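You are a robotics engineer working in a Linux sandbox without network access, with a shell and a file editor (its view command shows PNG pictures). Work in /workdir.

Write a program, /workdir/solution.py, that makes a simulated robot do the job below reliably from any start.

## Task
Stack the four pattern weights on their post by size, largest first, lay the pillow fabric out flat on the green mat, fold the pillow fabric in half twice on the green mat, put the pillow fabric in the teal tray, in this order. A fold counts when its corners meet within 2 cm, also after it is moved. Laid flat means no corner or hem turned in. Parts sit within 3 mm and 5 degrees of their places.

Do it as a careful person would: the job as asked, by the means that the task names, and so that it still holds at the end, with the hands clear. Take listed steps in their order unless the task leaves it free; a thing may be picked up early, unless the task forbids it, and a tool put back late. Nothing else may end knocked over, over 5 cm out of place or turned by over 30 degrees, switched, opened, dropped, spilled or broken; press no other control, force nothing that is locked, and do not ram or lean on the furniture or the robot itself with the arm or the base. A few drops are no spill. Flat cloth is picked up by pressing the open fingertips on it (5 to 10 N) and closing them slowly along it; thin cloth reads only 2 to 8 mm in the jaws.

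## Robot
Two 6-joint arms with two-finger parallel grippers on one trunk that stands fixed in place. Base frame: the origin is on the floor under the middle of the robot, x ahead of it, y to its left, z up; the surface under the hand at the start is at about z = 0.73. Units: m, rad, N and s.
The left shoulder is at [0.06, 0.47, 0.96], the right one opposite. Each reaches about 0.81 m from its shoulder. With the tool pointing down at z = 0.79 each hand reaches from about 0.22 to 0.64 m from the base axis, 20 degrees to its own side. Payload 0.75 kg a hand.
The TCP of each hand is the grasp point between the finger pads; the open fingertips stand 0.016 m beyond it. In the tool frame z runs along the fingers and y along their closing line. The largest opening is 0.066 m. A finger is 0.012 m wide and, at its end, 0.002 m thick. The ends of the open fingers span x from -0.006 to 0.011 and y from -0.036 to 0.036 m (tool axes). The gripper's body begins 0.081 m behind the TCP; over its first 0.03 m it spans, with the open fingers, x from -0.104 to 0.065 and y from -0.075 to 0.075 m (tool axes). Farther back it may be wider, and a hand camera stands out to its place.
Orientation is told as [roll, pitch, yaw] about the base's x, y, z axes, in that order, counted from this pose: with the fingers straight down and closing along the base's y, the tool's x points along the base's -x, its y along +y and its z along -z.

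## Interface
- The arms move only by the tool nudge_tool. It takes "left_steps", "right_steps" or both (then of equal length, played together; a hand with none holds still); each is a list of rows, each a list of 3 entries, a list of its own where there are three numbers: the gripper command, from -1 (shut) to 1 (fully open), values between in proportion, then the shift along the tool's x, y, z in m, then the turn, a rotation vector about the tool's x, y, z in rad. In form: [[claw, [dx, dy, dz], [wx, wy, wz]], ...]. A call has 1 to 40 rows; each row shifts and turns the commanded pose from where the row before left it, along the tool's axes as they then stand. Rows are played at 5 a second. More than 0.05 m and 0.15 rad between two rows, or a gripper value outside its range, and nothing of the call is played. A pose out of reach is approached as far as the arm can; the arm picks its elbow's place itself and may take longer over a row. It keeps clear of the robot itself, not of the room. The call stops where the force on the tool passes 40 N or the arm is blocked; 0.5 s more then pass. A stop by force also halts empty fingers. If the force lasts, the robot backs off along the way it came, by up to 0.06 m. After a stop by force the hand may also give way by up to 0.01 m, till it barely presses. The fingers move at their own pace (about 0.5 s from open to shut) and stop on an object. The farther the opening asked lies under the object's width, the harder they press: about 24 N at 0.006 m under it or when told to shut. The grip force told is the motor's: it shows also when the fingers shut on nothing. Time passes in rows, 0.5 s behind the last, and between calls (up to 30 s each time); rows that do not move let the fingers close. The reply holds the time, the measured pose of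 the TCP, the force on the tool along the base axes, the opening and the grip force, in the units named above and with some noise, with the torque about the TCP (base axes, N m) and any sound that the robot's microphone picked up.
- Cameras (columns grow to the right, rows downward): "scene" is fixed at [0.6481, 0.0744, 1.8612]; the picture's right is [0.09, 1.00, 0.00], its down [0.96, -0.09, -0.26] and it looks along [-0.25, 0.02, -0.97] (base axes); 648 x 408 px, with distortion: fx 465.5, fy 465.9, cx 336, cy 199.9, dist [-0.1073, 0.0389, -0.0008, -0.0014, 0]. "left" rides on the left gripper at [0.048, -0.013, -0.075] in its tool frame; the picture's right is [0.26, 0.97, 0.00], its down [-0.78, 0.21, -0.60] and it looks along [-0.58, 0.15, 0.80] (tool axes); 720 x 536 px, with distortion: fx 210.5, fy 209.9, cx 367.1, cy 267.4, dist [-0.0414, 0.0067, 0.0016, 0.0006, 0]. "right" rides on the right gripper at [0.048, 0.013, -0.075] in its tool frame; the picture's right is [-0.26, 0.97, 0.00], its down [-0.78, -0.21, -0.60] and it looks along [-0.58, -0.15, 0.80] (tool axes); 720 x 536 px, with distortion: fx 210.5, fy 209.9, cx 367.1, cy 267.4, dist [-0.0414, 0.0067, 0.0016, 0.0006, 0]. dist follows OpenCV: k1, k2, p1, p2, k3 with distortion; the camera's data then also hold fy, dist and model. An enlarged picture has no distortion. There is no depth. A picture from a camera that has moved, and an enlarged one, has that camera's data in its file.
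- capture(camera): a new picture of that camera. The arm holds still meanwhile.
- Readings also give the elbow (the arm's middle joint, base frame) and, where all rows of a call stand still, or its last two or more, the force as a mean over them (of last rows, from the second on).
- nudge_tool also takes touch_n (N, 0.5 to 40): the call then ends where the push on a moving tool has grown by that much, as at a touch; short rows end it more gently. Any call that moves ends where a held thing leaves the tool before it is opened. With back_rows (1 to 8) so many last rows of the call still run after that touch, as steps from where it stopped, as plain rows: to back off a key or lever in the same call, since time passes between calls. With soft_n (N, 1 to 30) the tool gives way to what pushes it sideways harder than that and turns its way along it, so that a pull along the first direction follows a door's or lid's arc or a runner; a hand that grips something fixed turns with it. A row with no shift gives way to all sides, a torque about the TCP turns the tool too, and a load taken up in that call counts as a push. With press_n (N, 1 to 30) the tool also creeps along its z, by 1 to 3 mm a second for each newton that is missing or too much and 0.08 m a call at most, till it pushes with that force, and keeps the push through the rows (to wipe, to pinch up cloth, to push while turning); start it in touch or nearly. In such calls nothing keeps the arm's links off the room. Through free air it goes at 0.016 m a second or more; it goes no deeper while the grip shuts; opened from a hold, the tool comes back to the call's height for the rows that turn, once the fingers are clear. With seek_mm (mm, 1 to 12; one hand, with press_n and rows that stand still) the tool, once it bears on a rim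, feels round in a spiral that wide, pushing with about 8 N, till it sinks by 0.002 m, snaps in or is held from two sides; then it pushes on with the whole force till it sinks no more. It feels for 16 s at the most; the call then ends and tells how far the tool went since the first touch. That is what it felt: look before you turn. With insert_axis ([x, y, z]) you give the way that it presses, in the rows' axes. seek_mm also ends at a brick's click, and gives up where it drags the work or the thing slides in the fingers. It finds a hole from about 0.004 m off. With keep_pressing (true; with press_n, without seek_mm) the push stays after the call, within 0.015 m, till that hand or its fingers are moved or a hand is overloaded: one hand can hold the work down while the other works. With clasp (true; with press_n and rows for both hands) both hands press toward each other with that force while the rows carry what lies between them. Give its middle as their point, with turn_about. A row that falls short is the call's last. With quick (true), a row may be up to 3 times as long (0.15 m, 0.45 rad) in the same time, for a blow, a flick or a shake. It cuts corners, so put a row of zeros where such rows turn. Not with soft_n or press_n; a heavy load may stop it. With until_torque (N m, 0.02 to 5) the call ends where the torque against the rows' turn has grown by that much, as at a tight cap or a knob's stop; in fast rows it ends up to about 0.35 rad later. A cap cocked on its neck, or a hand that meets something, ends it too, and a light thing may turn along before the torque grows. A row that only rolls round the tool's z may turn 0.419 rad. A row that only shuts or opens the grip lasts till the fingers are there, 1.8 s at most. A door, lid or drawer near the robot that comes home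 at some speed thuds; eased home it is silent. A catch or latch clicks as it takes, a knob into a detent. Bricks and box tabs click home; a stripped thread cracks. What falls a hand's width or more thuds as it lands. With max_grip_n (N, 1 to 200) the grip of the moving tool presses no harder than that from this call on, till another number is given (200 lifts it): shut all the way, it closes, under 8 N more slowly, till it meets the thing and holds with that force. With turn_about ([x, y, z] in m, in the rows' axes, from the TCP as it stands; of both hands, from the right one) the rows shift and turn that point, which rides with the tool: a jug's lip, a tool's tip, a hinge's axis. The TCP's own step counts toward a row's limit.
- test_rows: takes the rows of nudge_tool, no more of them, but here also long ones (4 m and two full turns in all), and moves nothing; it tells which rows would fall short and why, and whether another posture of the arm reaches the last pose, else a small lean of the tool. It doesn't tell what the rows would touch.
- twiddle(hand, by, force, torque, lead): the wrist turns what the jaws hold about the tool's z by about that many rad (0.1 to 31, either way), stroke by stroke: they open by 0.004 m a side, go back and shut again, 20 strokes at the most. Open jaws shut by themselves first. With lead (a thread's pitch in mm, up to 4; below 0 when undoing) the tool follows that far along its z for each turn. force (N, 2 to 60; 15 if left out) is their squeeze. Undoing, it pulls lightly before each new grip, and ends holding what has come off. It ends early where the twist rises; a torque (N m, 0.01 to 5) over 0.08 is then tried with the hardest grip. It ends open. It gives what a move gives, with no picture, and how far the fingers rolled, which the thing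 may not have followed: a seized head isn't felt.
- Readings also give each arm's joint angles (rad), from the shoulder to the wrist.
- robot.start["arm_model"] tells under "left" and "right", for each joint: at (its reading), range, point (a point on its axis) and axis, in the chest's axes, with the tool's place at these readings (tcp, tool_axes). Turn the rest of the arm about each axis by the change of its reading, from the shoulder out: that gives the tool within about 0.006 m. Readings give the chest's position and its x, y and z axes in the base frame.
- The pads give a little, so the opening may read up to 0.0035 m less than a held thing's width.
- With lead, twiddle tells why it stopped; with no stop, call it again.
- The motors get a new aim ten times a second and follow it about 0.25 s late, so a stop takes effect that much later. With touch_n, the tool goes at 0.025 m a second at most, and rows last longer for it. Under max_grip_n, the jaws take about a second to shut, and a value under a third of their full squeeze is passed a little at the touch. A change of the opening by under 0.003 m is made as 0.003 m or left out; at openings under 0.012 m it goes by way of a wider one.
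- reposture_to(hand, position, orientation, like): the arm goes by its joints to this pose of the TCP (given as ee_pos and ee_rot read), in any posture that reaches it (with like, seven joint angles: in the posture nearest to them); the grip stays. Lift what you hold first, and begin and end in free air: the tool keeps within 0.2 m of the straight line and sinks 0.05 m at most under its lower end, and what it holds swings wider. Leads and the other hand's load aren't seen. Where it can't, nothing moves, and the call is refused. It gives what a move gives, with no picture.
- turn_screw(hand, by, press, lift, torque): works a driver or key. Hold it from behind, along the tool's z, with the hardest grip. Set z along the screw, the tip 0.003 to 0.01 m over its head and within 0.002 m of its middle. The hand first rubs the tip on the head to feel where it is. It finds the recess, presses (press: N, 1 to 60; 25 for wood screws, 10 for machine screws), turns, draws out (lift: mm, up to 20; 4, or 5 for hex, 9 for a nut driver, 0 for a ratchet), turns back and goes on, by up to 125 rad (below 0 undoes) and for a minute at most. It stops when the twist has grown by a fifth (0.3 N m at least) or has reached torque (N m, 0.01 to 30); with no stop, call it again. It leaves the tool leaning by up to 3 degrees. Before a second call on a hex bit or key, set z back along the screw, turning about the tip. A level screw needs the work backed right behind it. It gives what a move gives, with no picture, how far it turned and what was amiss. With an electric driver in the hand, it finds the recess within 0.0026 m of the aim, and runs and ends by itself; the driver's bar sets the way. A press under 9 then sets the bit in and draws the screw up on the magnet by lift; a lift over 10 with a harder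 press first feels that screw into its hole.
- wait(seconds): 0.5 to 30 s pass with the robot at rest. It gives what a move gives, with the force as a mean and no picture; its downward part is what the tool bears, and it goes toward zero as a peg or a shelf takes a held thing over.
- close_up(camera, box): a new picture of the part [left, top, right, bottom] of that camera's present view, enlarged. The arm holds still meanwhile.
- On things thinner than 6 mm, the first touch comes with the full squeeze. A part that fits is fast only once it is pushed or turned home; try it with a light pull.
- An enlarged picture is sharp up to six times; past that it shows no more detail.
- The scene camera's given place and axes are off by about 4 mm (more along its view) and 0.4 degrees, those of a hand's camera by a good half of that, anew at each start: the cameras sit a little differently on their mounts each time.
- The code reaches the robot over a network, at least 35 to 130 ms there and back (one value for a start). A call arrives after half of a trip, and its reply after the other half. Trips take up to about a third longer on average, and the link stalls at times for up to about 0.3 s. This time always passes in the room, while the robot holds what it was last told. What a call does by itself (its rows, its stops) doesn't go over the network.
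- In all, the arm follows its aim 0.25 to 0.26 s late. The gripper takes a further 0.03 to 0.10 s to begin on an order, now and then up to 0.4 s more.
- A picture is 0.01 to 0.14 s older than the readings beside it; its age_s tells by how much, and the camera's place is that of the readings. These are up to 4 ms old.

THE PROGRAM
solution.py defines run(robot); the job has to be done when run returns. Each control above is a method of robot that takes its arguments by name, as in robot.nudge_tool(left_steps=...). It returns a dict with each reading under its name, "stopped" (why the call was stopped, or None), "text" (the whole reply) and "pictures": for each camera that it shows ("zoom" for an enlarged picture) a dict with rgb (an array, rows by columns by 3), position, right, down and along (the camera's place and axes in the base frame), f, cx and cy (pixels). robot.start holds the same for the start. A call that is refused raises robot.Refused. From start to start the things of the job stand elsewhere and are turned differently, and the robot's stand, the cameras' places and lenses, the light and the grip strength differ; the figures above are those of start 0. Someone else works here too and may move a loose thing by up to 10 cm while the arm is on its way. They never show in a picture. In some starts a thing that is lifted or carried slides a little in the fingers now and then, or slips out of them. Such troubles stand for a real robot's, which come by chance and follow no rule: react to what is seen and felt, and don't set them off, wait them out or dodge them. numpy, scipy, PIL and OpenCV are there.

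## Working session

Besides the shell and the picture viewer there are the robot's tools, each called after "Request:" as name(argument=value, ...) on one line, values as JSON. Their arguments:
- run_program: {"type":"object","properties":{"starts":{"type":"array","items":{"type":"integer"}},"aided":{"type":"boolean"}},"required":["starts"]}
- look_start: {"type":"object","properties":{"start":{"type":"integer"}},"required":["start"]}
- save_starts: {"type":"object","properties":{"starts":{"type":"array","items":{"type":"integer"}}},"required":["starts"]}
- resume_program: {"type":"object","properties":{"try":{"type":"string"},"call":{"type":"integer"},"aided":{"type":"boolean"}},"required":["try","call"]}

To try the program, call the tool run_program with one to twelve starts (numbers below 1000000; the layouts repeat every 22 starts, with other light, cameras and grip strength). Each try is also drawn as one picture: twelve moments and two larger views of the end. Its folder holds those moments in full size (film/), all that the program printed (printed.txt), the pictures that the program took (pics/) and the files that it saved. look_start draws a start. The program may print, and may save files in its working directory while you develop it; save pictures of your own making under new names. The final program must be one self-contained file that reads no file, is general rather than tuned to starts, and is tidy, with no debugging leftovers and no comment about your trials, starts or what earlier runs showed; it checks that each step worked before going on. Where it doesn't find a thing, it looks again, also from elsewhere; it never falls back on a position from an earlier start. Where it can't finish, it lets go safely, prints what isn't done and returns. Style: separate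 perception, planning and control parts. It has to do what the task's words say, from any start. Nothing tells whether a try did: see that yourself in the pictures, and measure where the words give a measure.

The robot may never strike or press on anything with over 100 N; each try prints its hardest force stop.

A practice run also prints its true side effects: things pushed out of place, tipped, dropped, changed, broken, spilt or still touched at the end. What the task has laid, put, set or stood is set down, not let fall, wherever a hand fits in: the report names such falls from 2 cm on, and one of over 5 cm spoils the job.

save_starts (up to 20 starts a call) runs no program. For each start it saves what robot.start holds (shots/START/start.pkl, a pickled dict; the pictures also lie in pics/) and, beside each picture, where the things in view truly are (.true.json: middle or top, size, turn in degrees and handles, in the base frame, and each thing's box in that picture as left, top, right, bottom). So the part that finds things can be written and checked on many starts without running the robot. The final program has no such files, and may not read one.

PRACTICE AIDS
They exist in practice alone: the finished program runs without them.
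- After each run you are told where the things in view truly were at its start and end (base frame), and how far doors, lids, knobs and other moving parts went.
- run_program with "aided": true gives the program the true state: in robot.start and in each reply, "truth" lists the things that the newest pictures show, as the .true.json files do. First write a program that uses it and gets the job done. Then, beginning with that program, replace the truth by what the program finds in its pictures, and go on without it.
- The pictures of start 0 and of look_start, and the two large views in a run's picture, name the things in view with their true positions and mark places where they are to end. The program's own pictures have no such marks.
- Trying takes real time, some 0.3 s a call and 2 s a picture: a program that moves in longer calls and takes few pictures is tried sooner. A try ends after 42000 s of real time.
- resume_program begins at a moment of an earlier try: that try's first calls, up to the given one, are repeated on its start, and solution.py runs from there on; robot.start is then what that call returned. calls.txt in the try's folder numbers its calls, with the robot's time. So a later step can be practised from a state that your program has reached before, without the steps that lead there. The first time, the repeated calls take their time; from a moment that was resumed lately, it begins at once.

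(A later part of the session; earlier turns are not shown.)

```bash
cd /workdir && ls src && wc -l src/* && ls runs | tail -15
```

```text
00_head.py
10_view.py
15_things.py
20_fabric_view.py
30_arm.py
35_reach.py
38_weight_plan.py
40_fabric_plan.py
50_rig.py
55_hands.py
60_calib.py
65_weights.py
75_fabric.py
80_fold.py
  136 src/00_head.py
  191 src/10_view.py
  119 src/15_things.py
  144 src/20_fabric_view.py
  129 src/30_arm.py
   66 src/35_reach.py
   26 src/38_weight_plan.py
  109 src/40_fabric_plan.py
  176 src/50_rig.py
   97 src/55_hands.py
   58 src/60_calib.py
  140 src/65_weights.py
  206 src/75_fabric.py
   72 src/80_fold.py
 1669 total
026_start5
026_start7
026_start8
027_start0
027_start1
027_start10
027_start13
027_start16
027_start18
027_start2
027_start3
027_start4
027_start5
027_start7
027_start8
```

View /workdir/tmp/a.png

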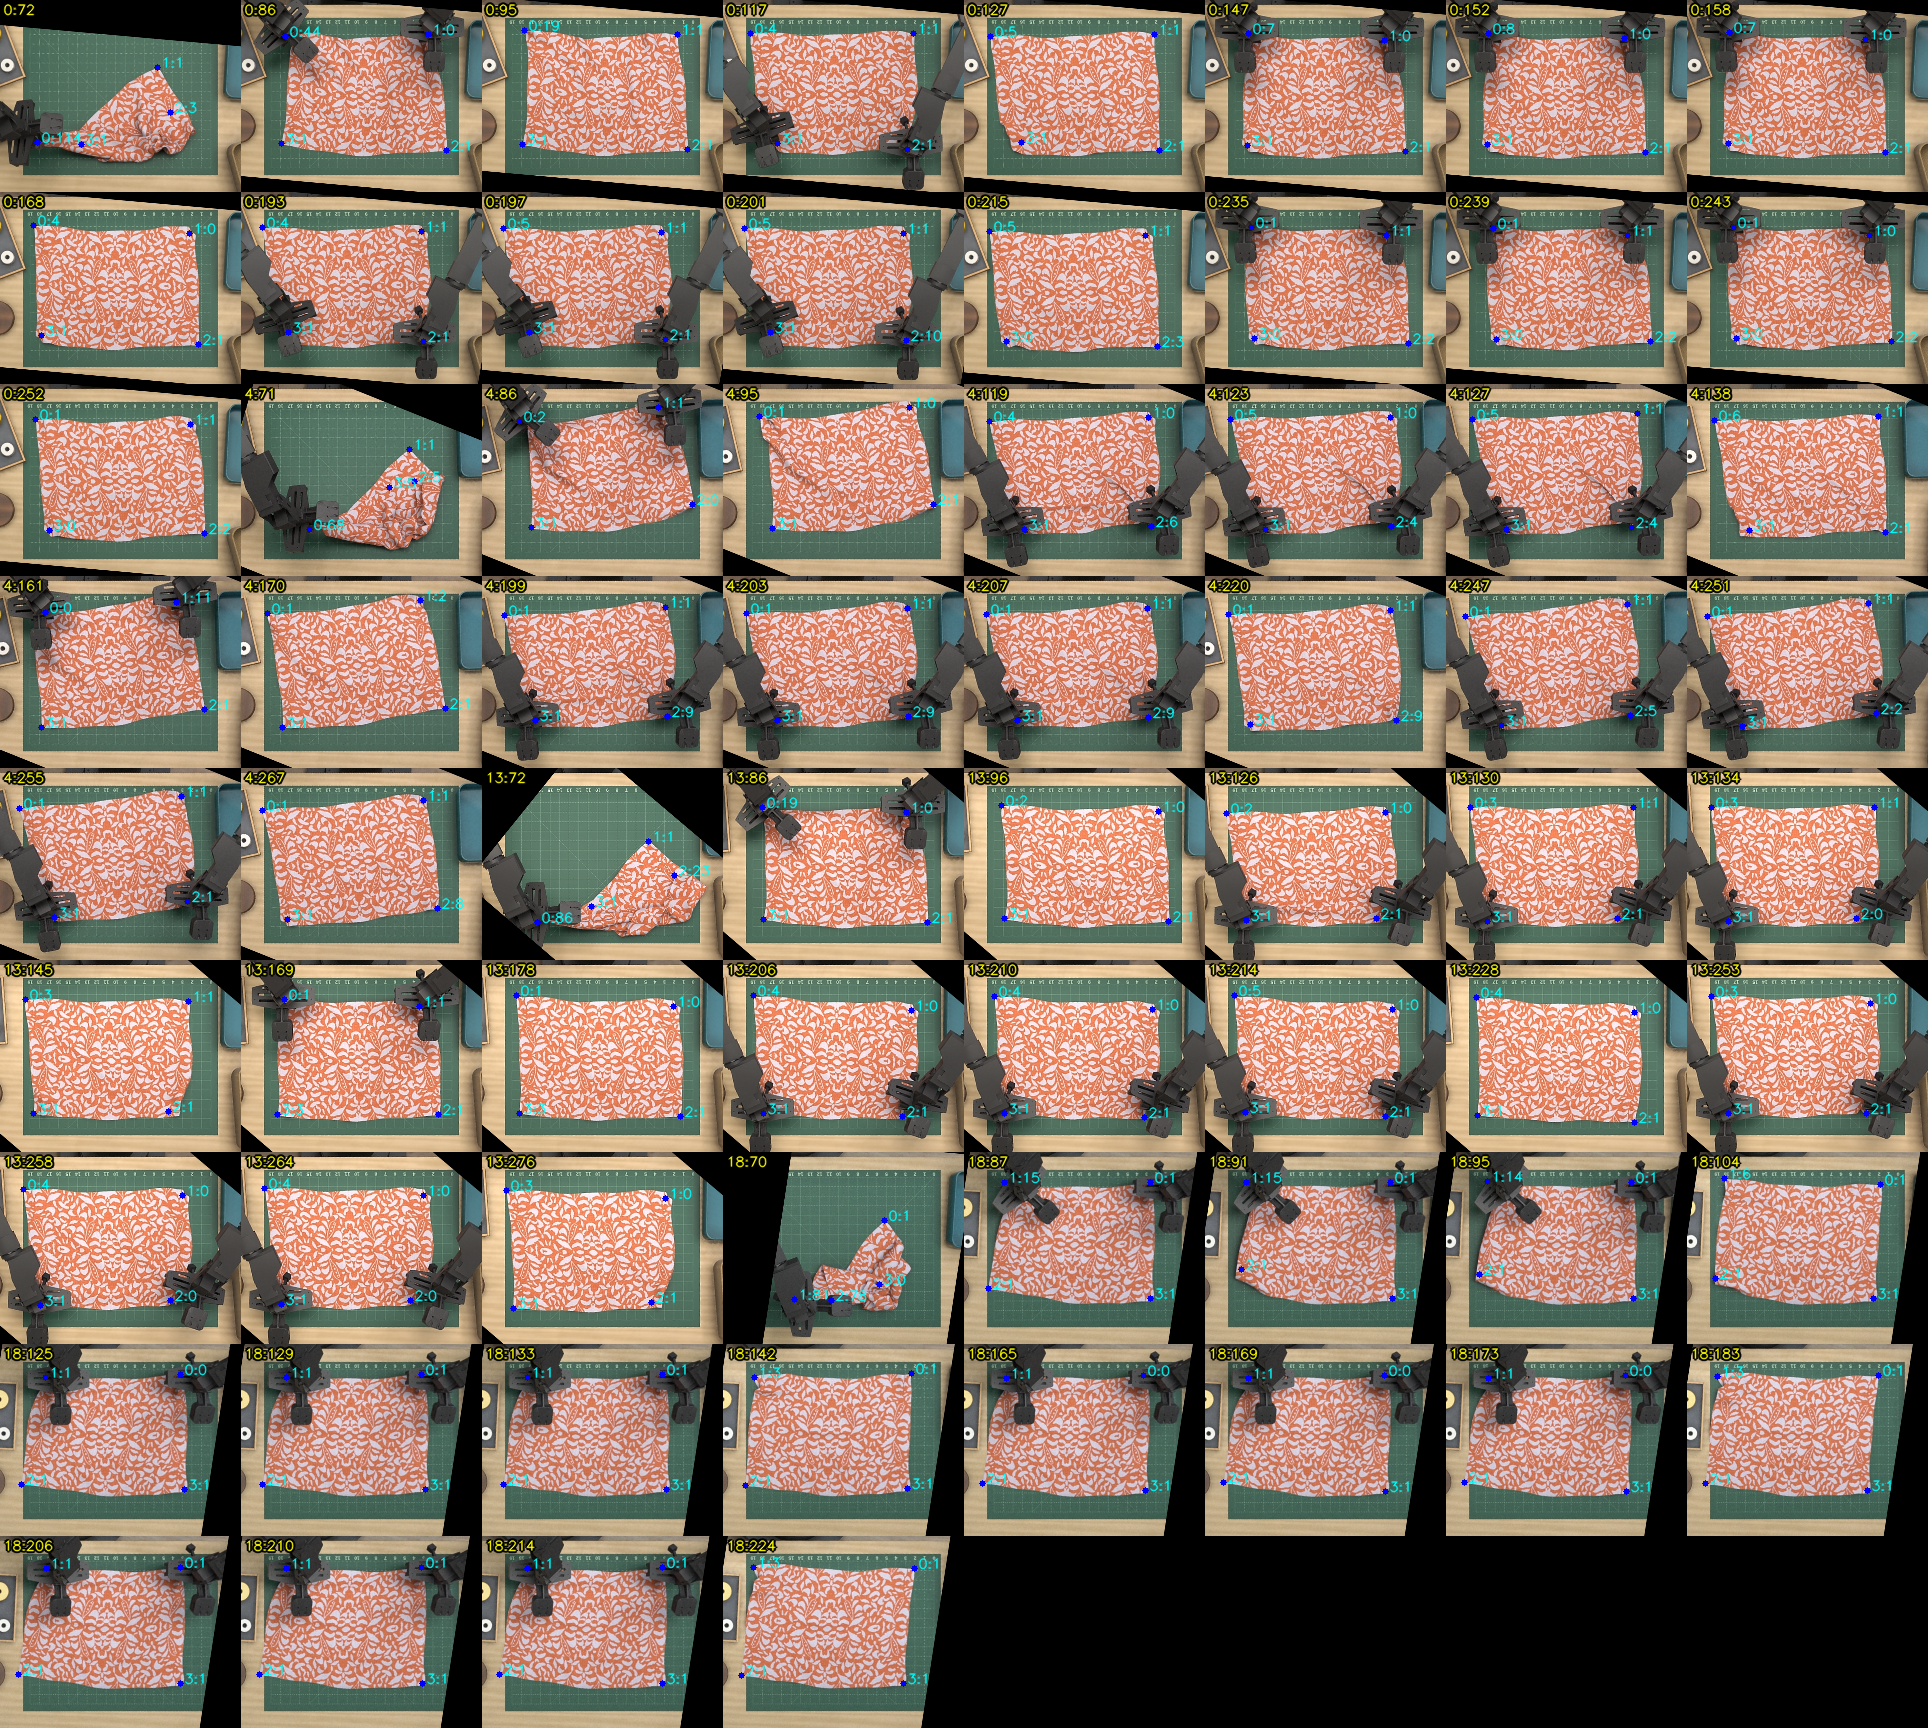

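```bash
cd /workdir && cp -r src tmp/src_027 && cat src/00_head.py src/20_fabric_view.py src/40_fabric_plan.py
```

```text
"""Stack the pattern weights on their post, then spread, fold and put away the pillow fabric.

Parts, in order: geometry, perception (pictures to places), planning (places to
hand poses), control (hand poses to robot calls) and the job that ties them up.

All places are told in the base frame as pinned to the cutting mat: its inch grid
is the target against which the scene camera and both arms are calibrated.
"""
import re
from collections import namedtuple
from itertools import product

import cv2
import numpy as np
from scipy import ndimage
from scipy.interpolate import interp1d
from scipy.optimize import least_squares
from scipy.spatial.transform import Rotation

HANDS = ("left", "right")
OTHER = {"left": "right", "right": "left"}
SIDE = {"left": 1.0, "right": -1.0}
TABLE_Z = 0.73
GRID_PITCH = 0.0254
MAT_SIZE = np.array([0.42, 0.52])
FULL_OPENING = 0.066
FINGERTIP = np.array([0.003, 0.0, 0.0155])  # from the TCP, in tool axes
FABRIC_SIZE = np.array([0.31, 0.435])
WEIGHT_DIAMETERS = (0.058, 0.050, 0.042, 0.034)
WEIGHT_THICKNESS = 0.014
WEIGHT_HOLE = 0.011
WEIGHT_UNDER_TIPS = 0.0025  # how far a held weight stands out below the fingertips
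POST_BASE_DIAMETER = 0.09
POST_BASE_HEIGHT = 0.012
POST_HEIGHT = 0.084
TRAVEL_HEIGHT = 0.125
PINCH_PUSH = 9.0
FABRIC_GRIP = 0.002  # the opening that holds the fabric without creasing it for good
AIR_GRIP = 0.0008  # the opening that holds a single corner
HEM_SPAN = 0.35  # between two hands that hold a long hem taut by its gathered ends
SCOOP_RUN_UP = 0.008  # how far outside a hem the outer finger is set down
SCOOP_TILT = 0.05
TOOL_DOWN = np.diag([-1.0, 1.0, -1.0])
UP = np.array([0.0, 0.0, 1.0])


class StepFailed(Exception):
    """A step of the job cannot be completed."""


class Mishap(Exception):
    """The fabric has not gone as meant, and has to be taken up afresh."""


# ======================================================================== geometry

Pose = namedtuple("Pose", "point axes")


def turn(vector):
    """Rotation matrix of a rotation vector."""
    return cv2.Rodrigues(np.asarray(vector, float))[0]


def turn_vector(matrix):
    return Rotation.from_matrix(matrix).as_rotvec()


def length(vectors):
    return np.linalg.norm(vectors, axis=-1)


def unit(vectors):
    return np.asarray(vectors) / np.maximum(length(vectors), 1e-9)[..., None]


def bearing(vector):
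    return float(np.arctan2(vector[1], vector[0]))


def wrapped(angle):
    return (angle + np.pi) % (2 * np.pi) - np.pi


def heading(angle):
    return np.stack([np.cos(angle), np.sin(angle)], -1)


def leftward(vector):
    """A plane vector turned by a quarter turn."""
    return np.array([-vector[1], vector[0]])


def above(places, height=0.0):
    """Points at a height over the table."""
    places = np.asarray(places, float)[..., :2]
    return np.concatenate([places, np.full_like(places[..., :1], TABLE_Z + height)], -1)


def blend(first, second, share):
    swing = turn_vector(first.axes.T @ second.axes)
    return Pose(first.point + share * (second.point - first.point), first.axes @ turn(share * swing))


class Rectangle(namedtuple("Rectangle", "middle size yaw")):
    """A rectangle on the table; its first axis is the one nearer to the base's x."""

    @classmethod
    def around(cls, places):
        middle, size, degrees = cv2.minAreaRect(np.float32(places[:, :2] * 1000))
        quarters = round(degrees / 90)
        size = size[::-1] if quarters % 2 else size
        return cls(np.array(middle) / 1000, np.array(size) / 1000, np.radians(degrees - 90 * quarters))

    @property
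    def axes(self):
        return np.array([heading(self.yaw), leftward(heading(self.yaw))]).T

    @property
    def corners(self):
        return self.place(np.array([[-1, -1], [1, -1], [1, 1], [-1, 1]]) * self.size / 2)

    def grown(self, margin):
        return self._replace(size=self.size + 2 * margin)

    def place(self, local):
        return self.middle + np.asarray(local) @ self.axes.T

    def local(self, places):
        return (np.asarray(places)[..., :2] - self.middle) @ self.axes

    def depth(self, places):
        """How far places lie inside the outline; negative outside."""
        return (self.size / 2 - np.abs(self.local(places))).min(-1)


def tint(rgb):
    """How far colours lie from green toward magenta: about 0 for grey, and the same in light and shade."""
    light = np.log(cv2.GaussianBlur(np.float32(rgb), (0, 0), 1.0) + 12)
    return light @ np.float32([1, -2, 1])


def orange_coloured(rgb):
    hue, saturation, _ = hue_saturation_value(rgb)
    return (hue > 5) & (hue < 28) & (saturation > 0.4) & (tint(rgb) > 0.13)


def fabric_patches(top):
    """The parts of a map that show the orange and lavender print, largest first."""
    _, saturation, value = hue_saturation_value(top.rgb)
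    tints, orange = tint(top.rgb), orange_coloured(top.rgb)
    if top.area(orange) < 2e-4:
        return []
    bright = value > 0.4 * np.median(value[orange])
    printed = (tints > np.median(tints[orange]) - 0.27) & (bright | (saturation > 0.35))
    printed &= cv2.dilate(np.uint8(orange & bright), top.disc(0.036)) > 0
    return top.patches(top.opened(top.closed(printed, 0.003), 0.003), 4e-4)


Tip = namedtuple("Tip", "place inward angle")


class Silhouette:
    """The fabric's outline on the table."""

    SPACING = 0.002
    OPEN_CORNER = 2.02  # the widest angle that an open corner shows

    def __init__(self, top, patch):
        self.area = top.area(patch)
        self.middle = top.places[patch].mean(0)
        rim = ndimage.gaussian_filter1d(top.outline(patch), 1.5, axis=0, mode="wrap")
        run = np.r_[0, np.cumsum(length(np.diff(rim, axis=0)))]
        self.rim = np.stack([np.interp(np.arange(0, run[-1], self.SPACING), run, part) for part in rim.T], -1)
        self.box = Rectangle.around(self.rim)

    def depth(self, place):
        """How far a place lies inside the outline; negative outside."""
        return cv2.pointPolygonTest(np.float32(self.rim), (float(place[0]), float(place[1])), True)

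    def stretch(self, place, distance):
        """The rim from a place on for some way: anticlockwise, or back if the distance is negative."""
        steps = np.arange(int(abs(distance) / self.SPACING) + 1) * int(np.sign(distance))
        return self.rim[(np.argmin(length(self.rim - place)) + steps) % len(self.rim)]

    def tip_at(self, place):
        ahead, behind = (unit(self.stretch(place, way)[-1] - place) for way in (0.045, -0.045))
        angle = (bearing(behind) - bearing(ahead)) % (2 * np.pi)
        return Tip(place, heading(bearing(ahead) + angle / 2), angle)

    def tip_toward(self, direction):
        return self.tip_at(self.rim[np.argmax(self.rim @ direction)])

    def tips(self):
        """The outline's pointed places, anticlockwise."""
        angles = np.array([self.tip_at(place).angle for place in self.rim])
        sharpest = angles == ndimage.minimum_filter1d(angles, 31, mode="wrap")
        return [self.tip_at(place) for place in self.rim[sharpest & (angles < 2.3)]]

    def corners(self):
        """The four outermost tips: near right, far right, far left, near left."""
        return [self.tip_toward(self.box.axes @ np.sign(self.box.local(corner))) for corner in self.box.corners]

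    def nearest(self, place):
        return self.rim[np.argmin(length(self.rim - place[:2]))]

    def rim_toward(self, direction):
        """Where a line from the middle leaves the outline."""
        return self.rim[np.argmax(unit(self.rim - self.middle) @ direction)]

    def hem(self, way):
        """The corners of the far (1) or the near (-1) hem, by the hand on their side."""
        return dict(zip(("right", "left"), self.corners()[1:3] if way > 0 else self.corners()[::3]))

    def bluntness(self, corner):
        """The angle at a corner's very end: it is wide where the corner is turned in or under."""
        ahead, behind = (unit(self.stretch(corner.place, way)[-1] - corner.place) for way in (0.016, -0.016))
        return float(np.arccos(ahead @ behind))

    def disorder(self, way):
        """Zero for a far (1) or near (-1) hem that lies at full length with open corners, and more the worse it lies."""
        right, left = self.hem(way).values()
        return (max(self.bluntness(right), self.bluntness(left), self.OPEN_CORNER) - self.OPEN_CORNER
                + 10 * max(FABRIC_SIZE[1] - 0.02 - length(left.place - right.place), 0))

    def sides(self):
        """The lengths from corner to corner: right, far, left, near."""
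        places = np.array([corner.place for corner in self.corners()])
        return length(np.roll(places, -1, axis=0) - places)

    def skew(self):
        """How much farther from the middle the near left corner lies than the near right one."""
        right, far_right, far_left, left = (corner.place for corner in self.corners())
        return (length(left - far_right) - length(right - far_left)) / 2

    def deepest_dent(self):
        """How far the rim falls back behind the straight lines from corner to corner."""
        places = np.array([corner.place for corner in self.corners()])
        return max(-self.depth(place) for place in np.linspace(places, np.roll(places, 1, axis=0), 30).reshape(-1, 2))

    def is_flat(self):
        return (self.area > 0.972 * FABRIC_SIZE.prod() and max(map(self.bluntness, self.corners())) < self.OPEN_CORNER
                and np.all(self.sides() > np.tile(FABRIC_SIZE, 2) - 0.02) and self.deepest_dent() < 0.013)


def tip_near(view, tip):
    """A tip of the fabric as a closer picture shows it; None if it is gone."""
    top = TopView(view, tip.place, 0.13, 0.001, 0.002)
    patches = fabric_patches(top)
    if not patches:
        return None
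    seen = Silhouette(top, patches[0])
    near = seen.rim[length(seen.rim - tip.place) < 0.022]
    return tip._replace(place=near[np.argmin(near @ tip.inward)]) if len(near) else None


def fabric_extent(view):
    """A rectangle around the fabric, wherever it is on the table; None if it is not to be seen."""
    top = TopView(view, (0.5, 0.0), 0.75, 0.002, 0.02)
    patches = [patch for patch in fabric_patches(top) if top.area(patch) > 0.004]
    return Rectangle.around(top.outline(patches[0])) if patches else None


def hanging_tip(views, region, heights):
    """The lowest point of fabric that hangs over a region, between two heights, as all the pictures
    allow it; None if none hangs there."""
    step = 0.003
    local = np.array(list(product(*(np.arange(-half, half + step / 2, step) for half in region.size / 2))))
    points = np.array([above(region.place(local), height) for height in np.arange(*heights, step)])
    masks = [cv2.erode(cv2.dilate(255 * np.uint8(orange_coloured(view.rgb)), np.ones((13, 13))), np.ones((9, 9)))
             for view in views]
    filled = np.all([view.sample(points, mask) > 127 for view, mask in zip(views, masks)], axis=0)
    levels = np.nonzero(filled.any(1))[0]
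    levels = max(np.split(levels, 1 + np.nonzero(np.diff(levels) * step > 0.025)[0]), key=len)
    if len(levels) * step < 0.015:
        return None
    lowest, body = points[levels[0]][filled[levels[0]]][0], points[filled]
    return np.r_[body[length(body - lowest) < 0.025, :2].mean(0), lowest[2]]


# How far inside the rim the fingertips are set down, how wide they open, and the angle from a tip's
# middle line to the pleat that they raise.
Bite = namedtuple("Bite", "margin opening slant")
HEAP_BITE = Bite(0.014, 0.04, np.pi / 2)


def hem_bite(hand, way):
    """The bite that gathers the end of a hem which both hands will hold, and will lay down going ahead (1) or back (-1)."""
    return Bite(0.01, 0.048, -way * SIDE[hand] * np.pi / 4)


def plan_pinch(arm, table, place, facing, opening, twist):
    """The pose that sets both fingertips on the fabric about a place, and what it costs."""
    pose, cost = hand_pose(arm, above(place, table.floor_at(place)), facing, table.obstacles, opening, twist,
                           level=True, inside=table.vessels.get(table.vessel_at(place)))
    return raised(pose, 0.001 + 0.004 * abs(pose.axes[2, 0])), cost


def plan_bite(arm, table, tip, bite, swing=0.0):
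    """The pose in which to pinch a tip that will then be turned by some angle, and what it costs."""
    edges = heading(bearing(tip.inward) + np.array([-np.pi / 4, np.pi / 4]))
    outward = bearing(arm.outward(tip.place))
    facing = heading(outward + min((wrapped(bearing(tip.inward) + bite.slant + half - outward) for half in (0, np.pi)),
                                   key=lambda twist: max(1.3 * abs(twist), abs(twist + swing))))
    for freedom in (1.5, 0.2):
        place = tip.place + (bite.margin + bite.opening / 2 * np.abs(edges @ leftward(facing))) @ edges
        pose, cost = plan_pinch(arm, table, place, facing, bite.opening, freedom)
        facing = facing_of(pose)
    return pose, cost


def plan_scoop(arm, table, hem, inward, bite):
    """The pose with one fingertip on the mat before a hem and one on the fabric, and what it costs."""
    opening = bite + SCOOP_RUN_UP
    facing = leftward(inward) * np.copysign(1, leftward(inward) @ arm.outward(hem))
    pose, cost = plan_pinch(arm, table, hem + (bite - opening / 2) * inward, facing, opening, twist=0.0)
    axes = turn(-SCOOP_TILT * np.r_[leftward(inward), 0]) @ pose.axes
    return Pose(pose.point + SCOOP_TILT * opening / 2 * UP, axes), cost


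def plan_heap_grip(arms, table, seen, tried):
    """The hand and the place on its rim by which to lift a heap of fabric, away from places tried in vain.

    In a vessel the fingers have most room at the middle of a side."""
    tips = seen.corners() + seen.tips()
    if table.vessel_at(seen.middle):
        axes = seen.box.axes.T
        tips = [Tip(seen.rim_toward(side), -side, np.pi) for side in (*axes, *-axes)]

    def cost(option):
        hand, tip = option
        return (0.03 * plan_bite(arms[hand], table, tip, HEAP_BITE)[1] + 0.5 * abs(tip.angle - np.pi / 2)
                + abs(table.mat.local(tip.place)[1]) + 0.1 * sum(length(tip.place - place) < 0.03 for place in tried))

    return min(product(HANDS, tips), key=cost)


def plan_spot(table):
    """Where the flat fabric is to lie: on the mat, near the robot, and clear of what stands around."""
    mat, obstacles = table.mat, table.obstacles
    edge = np.linspace(-0.5, 0.5, 12)
    rim = np.array([part for t in edge for part in ((t, -0.5), (t, 0.5), (0.5, t))]) * FABRIC_SIZE

    def cost(spot):
        free = clearance(obstacles, above(spot.place(rim))).min()
        elbow_room = clearance([thing for thing in obstacles if thing.height > 0.02], above(spot.corners))
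        return (30 * max(0.015 - free, 0) + 30 * max(0.015 - mat.depth(spot.corners).min(), 0)
                + 30 * np.sum(np.maximum(0.09 - elbow_room, 0) ** 2) + abs(spot.middle[0] - 0.46) + 3 * spot.yaw ** 2
                + 0.5 * abs(mat.local(spot.middle)[1]))

    return min((Rectangle(mat.place((x, y)), FABRIC_SIZE, mat.yaw + yaw) for x, y, yaw in product(
        np.arange(-0.04, 0.041, 0.01), np.arange(-0.05, 0.051, 0.005), np.arange(-0.2, 0.21, 0.04))), key=cost)


def next_corner(arm, table, seen, held):
    """Of the corners that trail toward the robot, the one most likely to share a long hem with a held one."""
    tips = [tip for tip in seen.tips() if tip.angle < 2.1 and tip.place[0] < seen.rim[:, 0].min() + 0.06
            and length(tip.place - held[:2]) > 0.2 and plan_bite(arm, table, tip, HEAP_BITE)[1] < 10]
    return min(tips, key=lambda tip: abs(length(above(tip.place) - held) - HEM_SPAN - 0.03), default=None)


def held_across(spot, ahead, span, height):
    """Both hands' points when they hold an edge across a spot, some way ahead of its middle."""
    return {hand: above(spot.place((ahead, SIDE[hand] * span / 2)), height) for hand in HANDS}


def landing(drop, height):
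    """For fabric that hangs down by a drop: how far short of its place and how high the held edge
    goes on the way down, so that the rest trails out behind it."""
    return [(drop + 0.05, drop + 0.04), (drop + 0.05, drop + 0.015), (0.78 * drop, 0.78 * drop),
            (0.03, 0.02 + height), (0.0, height)]


def plan_carry(arms, table, facings, stations):
    """Each holding hand's poses through stations, which tell the fingertips' points by hand.

    Two hands that hold the fabric up lean away from each other, so that they keep clear of it."""
    paths = {hand: [] for hand in stations[0]}
    for station in stations:
        middle = np.mean(list(station.values()), axis=0)
        for hand, point in station.items():
            lean = unit((middle - point)[:2]) * max(point[2] - TABLE_Z, 1.2 - 7 * length((middle - point)[:2]))
            outward = bearing(arms[hand].outward(point))
            facing = heading(outward + np.clip(wrapped(bearing(facings[hand]) - outward), -2.4, 2.4))
            paths[hand].append(hand_pose(arms[hand], point, facing, table.obstacles, 0.03, 0.3, lean=lean,
                                         inside=table.vessels.get(table.vessel_at(point)))[0])
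    return paths
```

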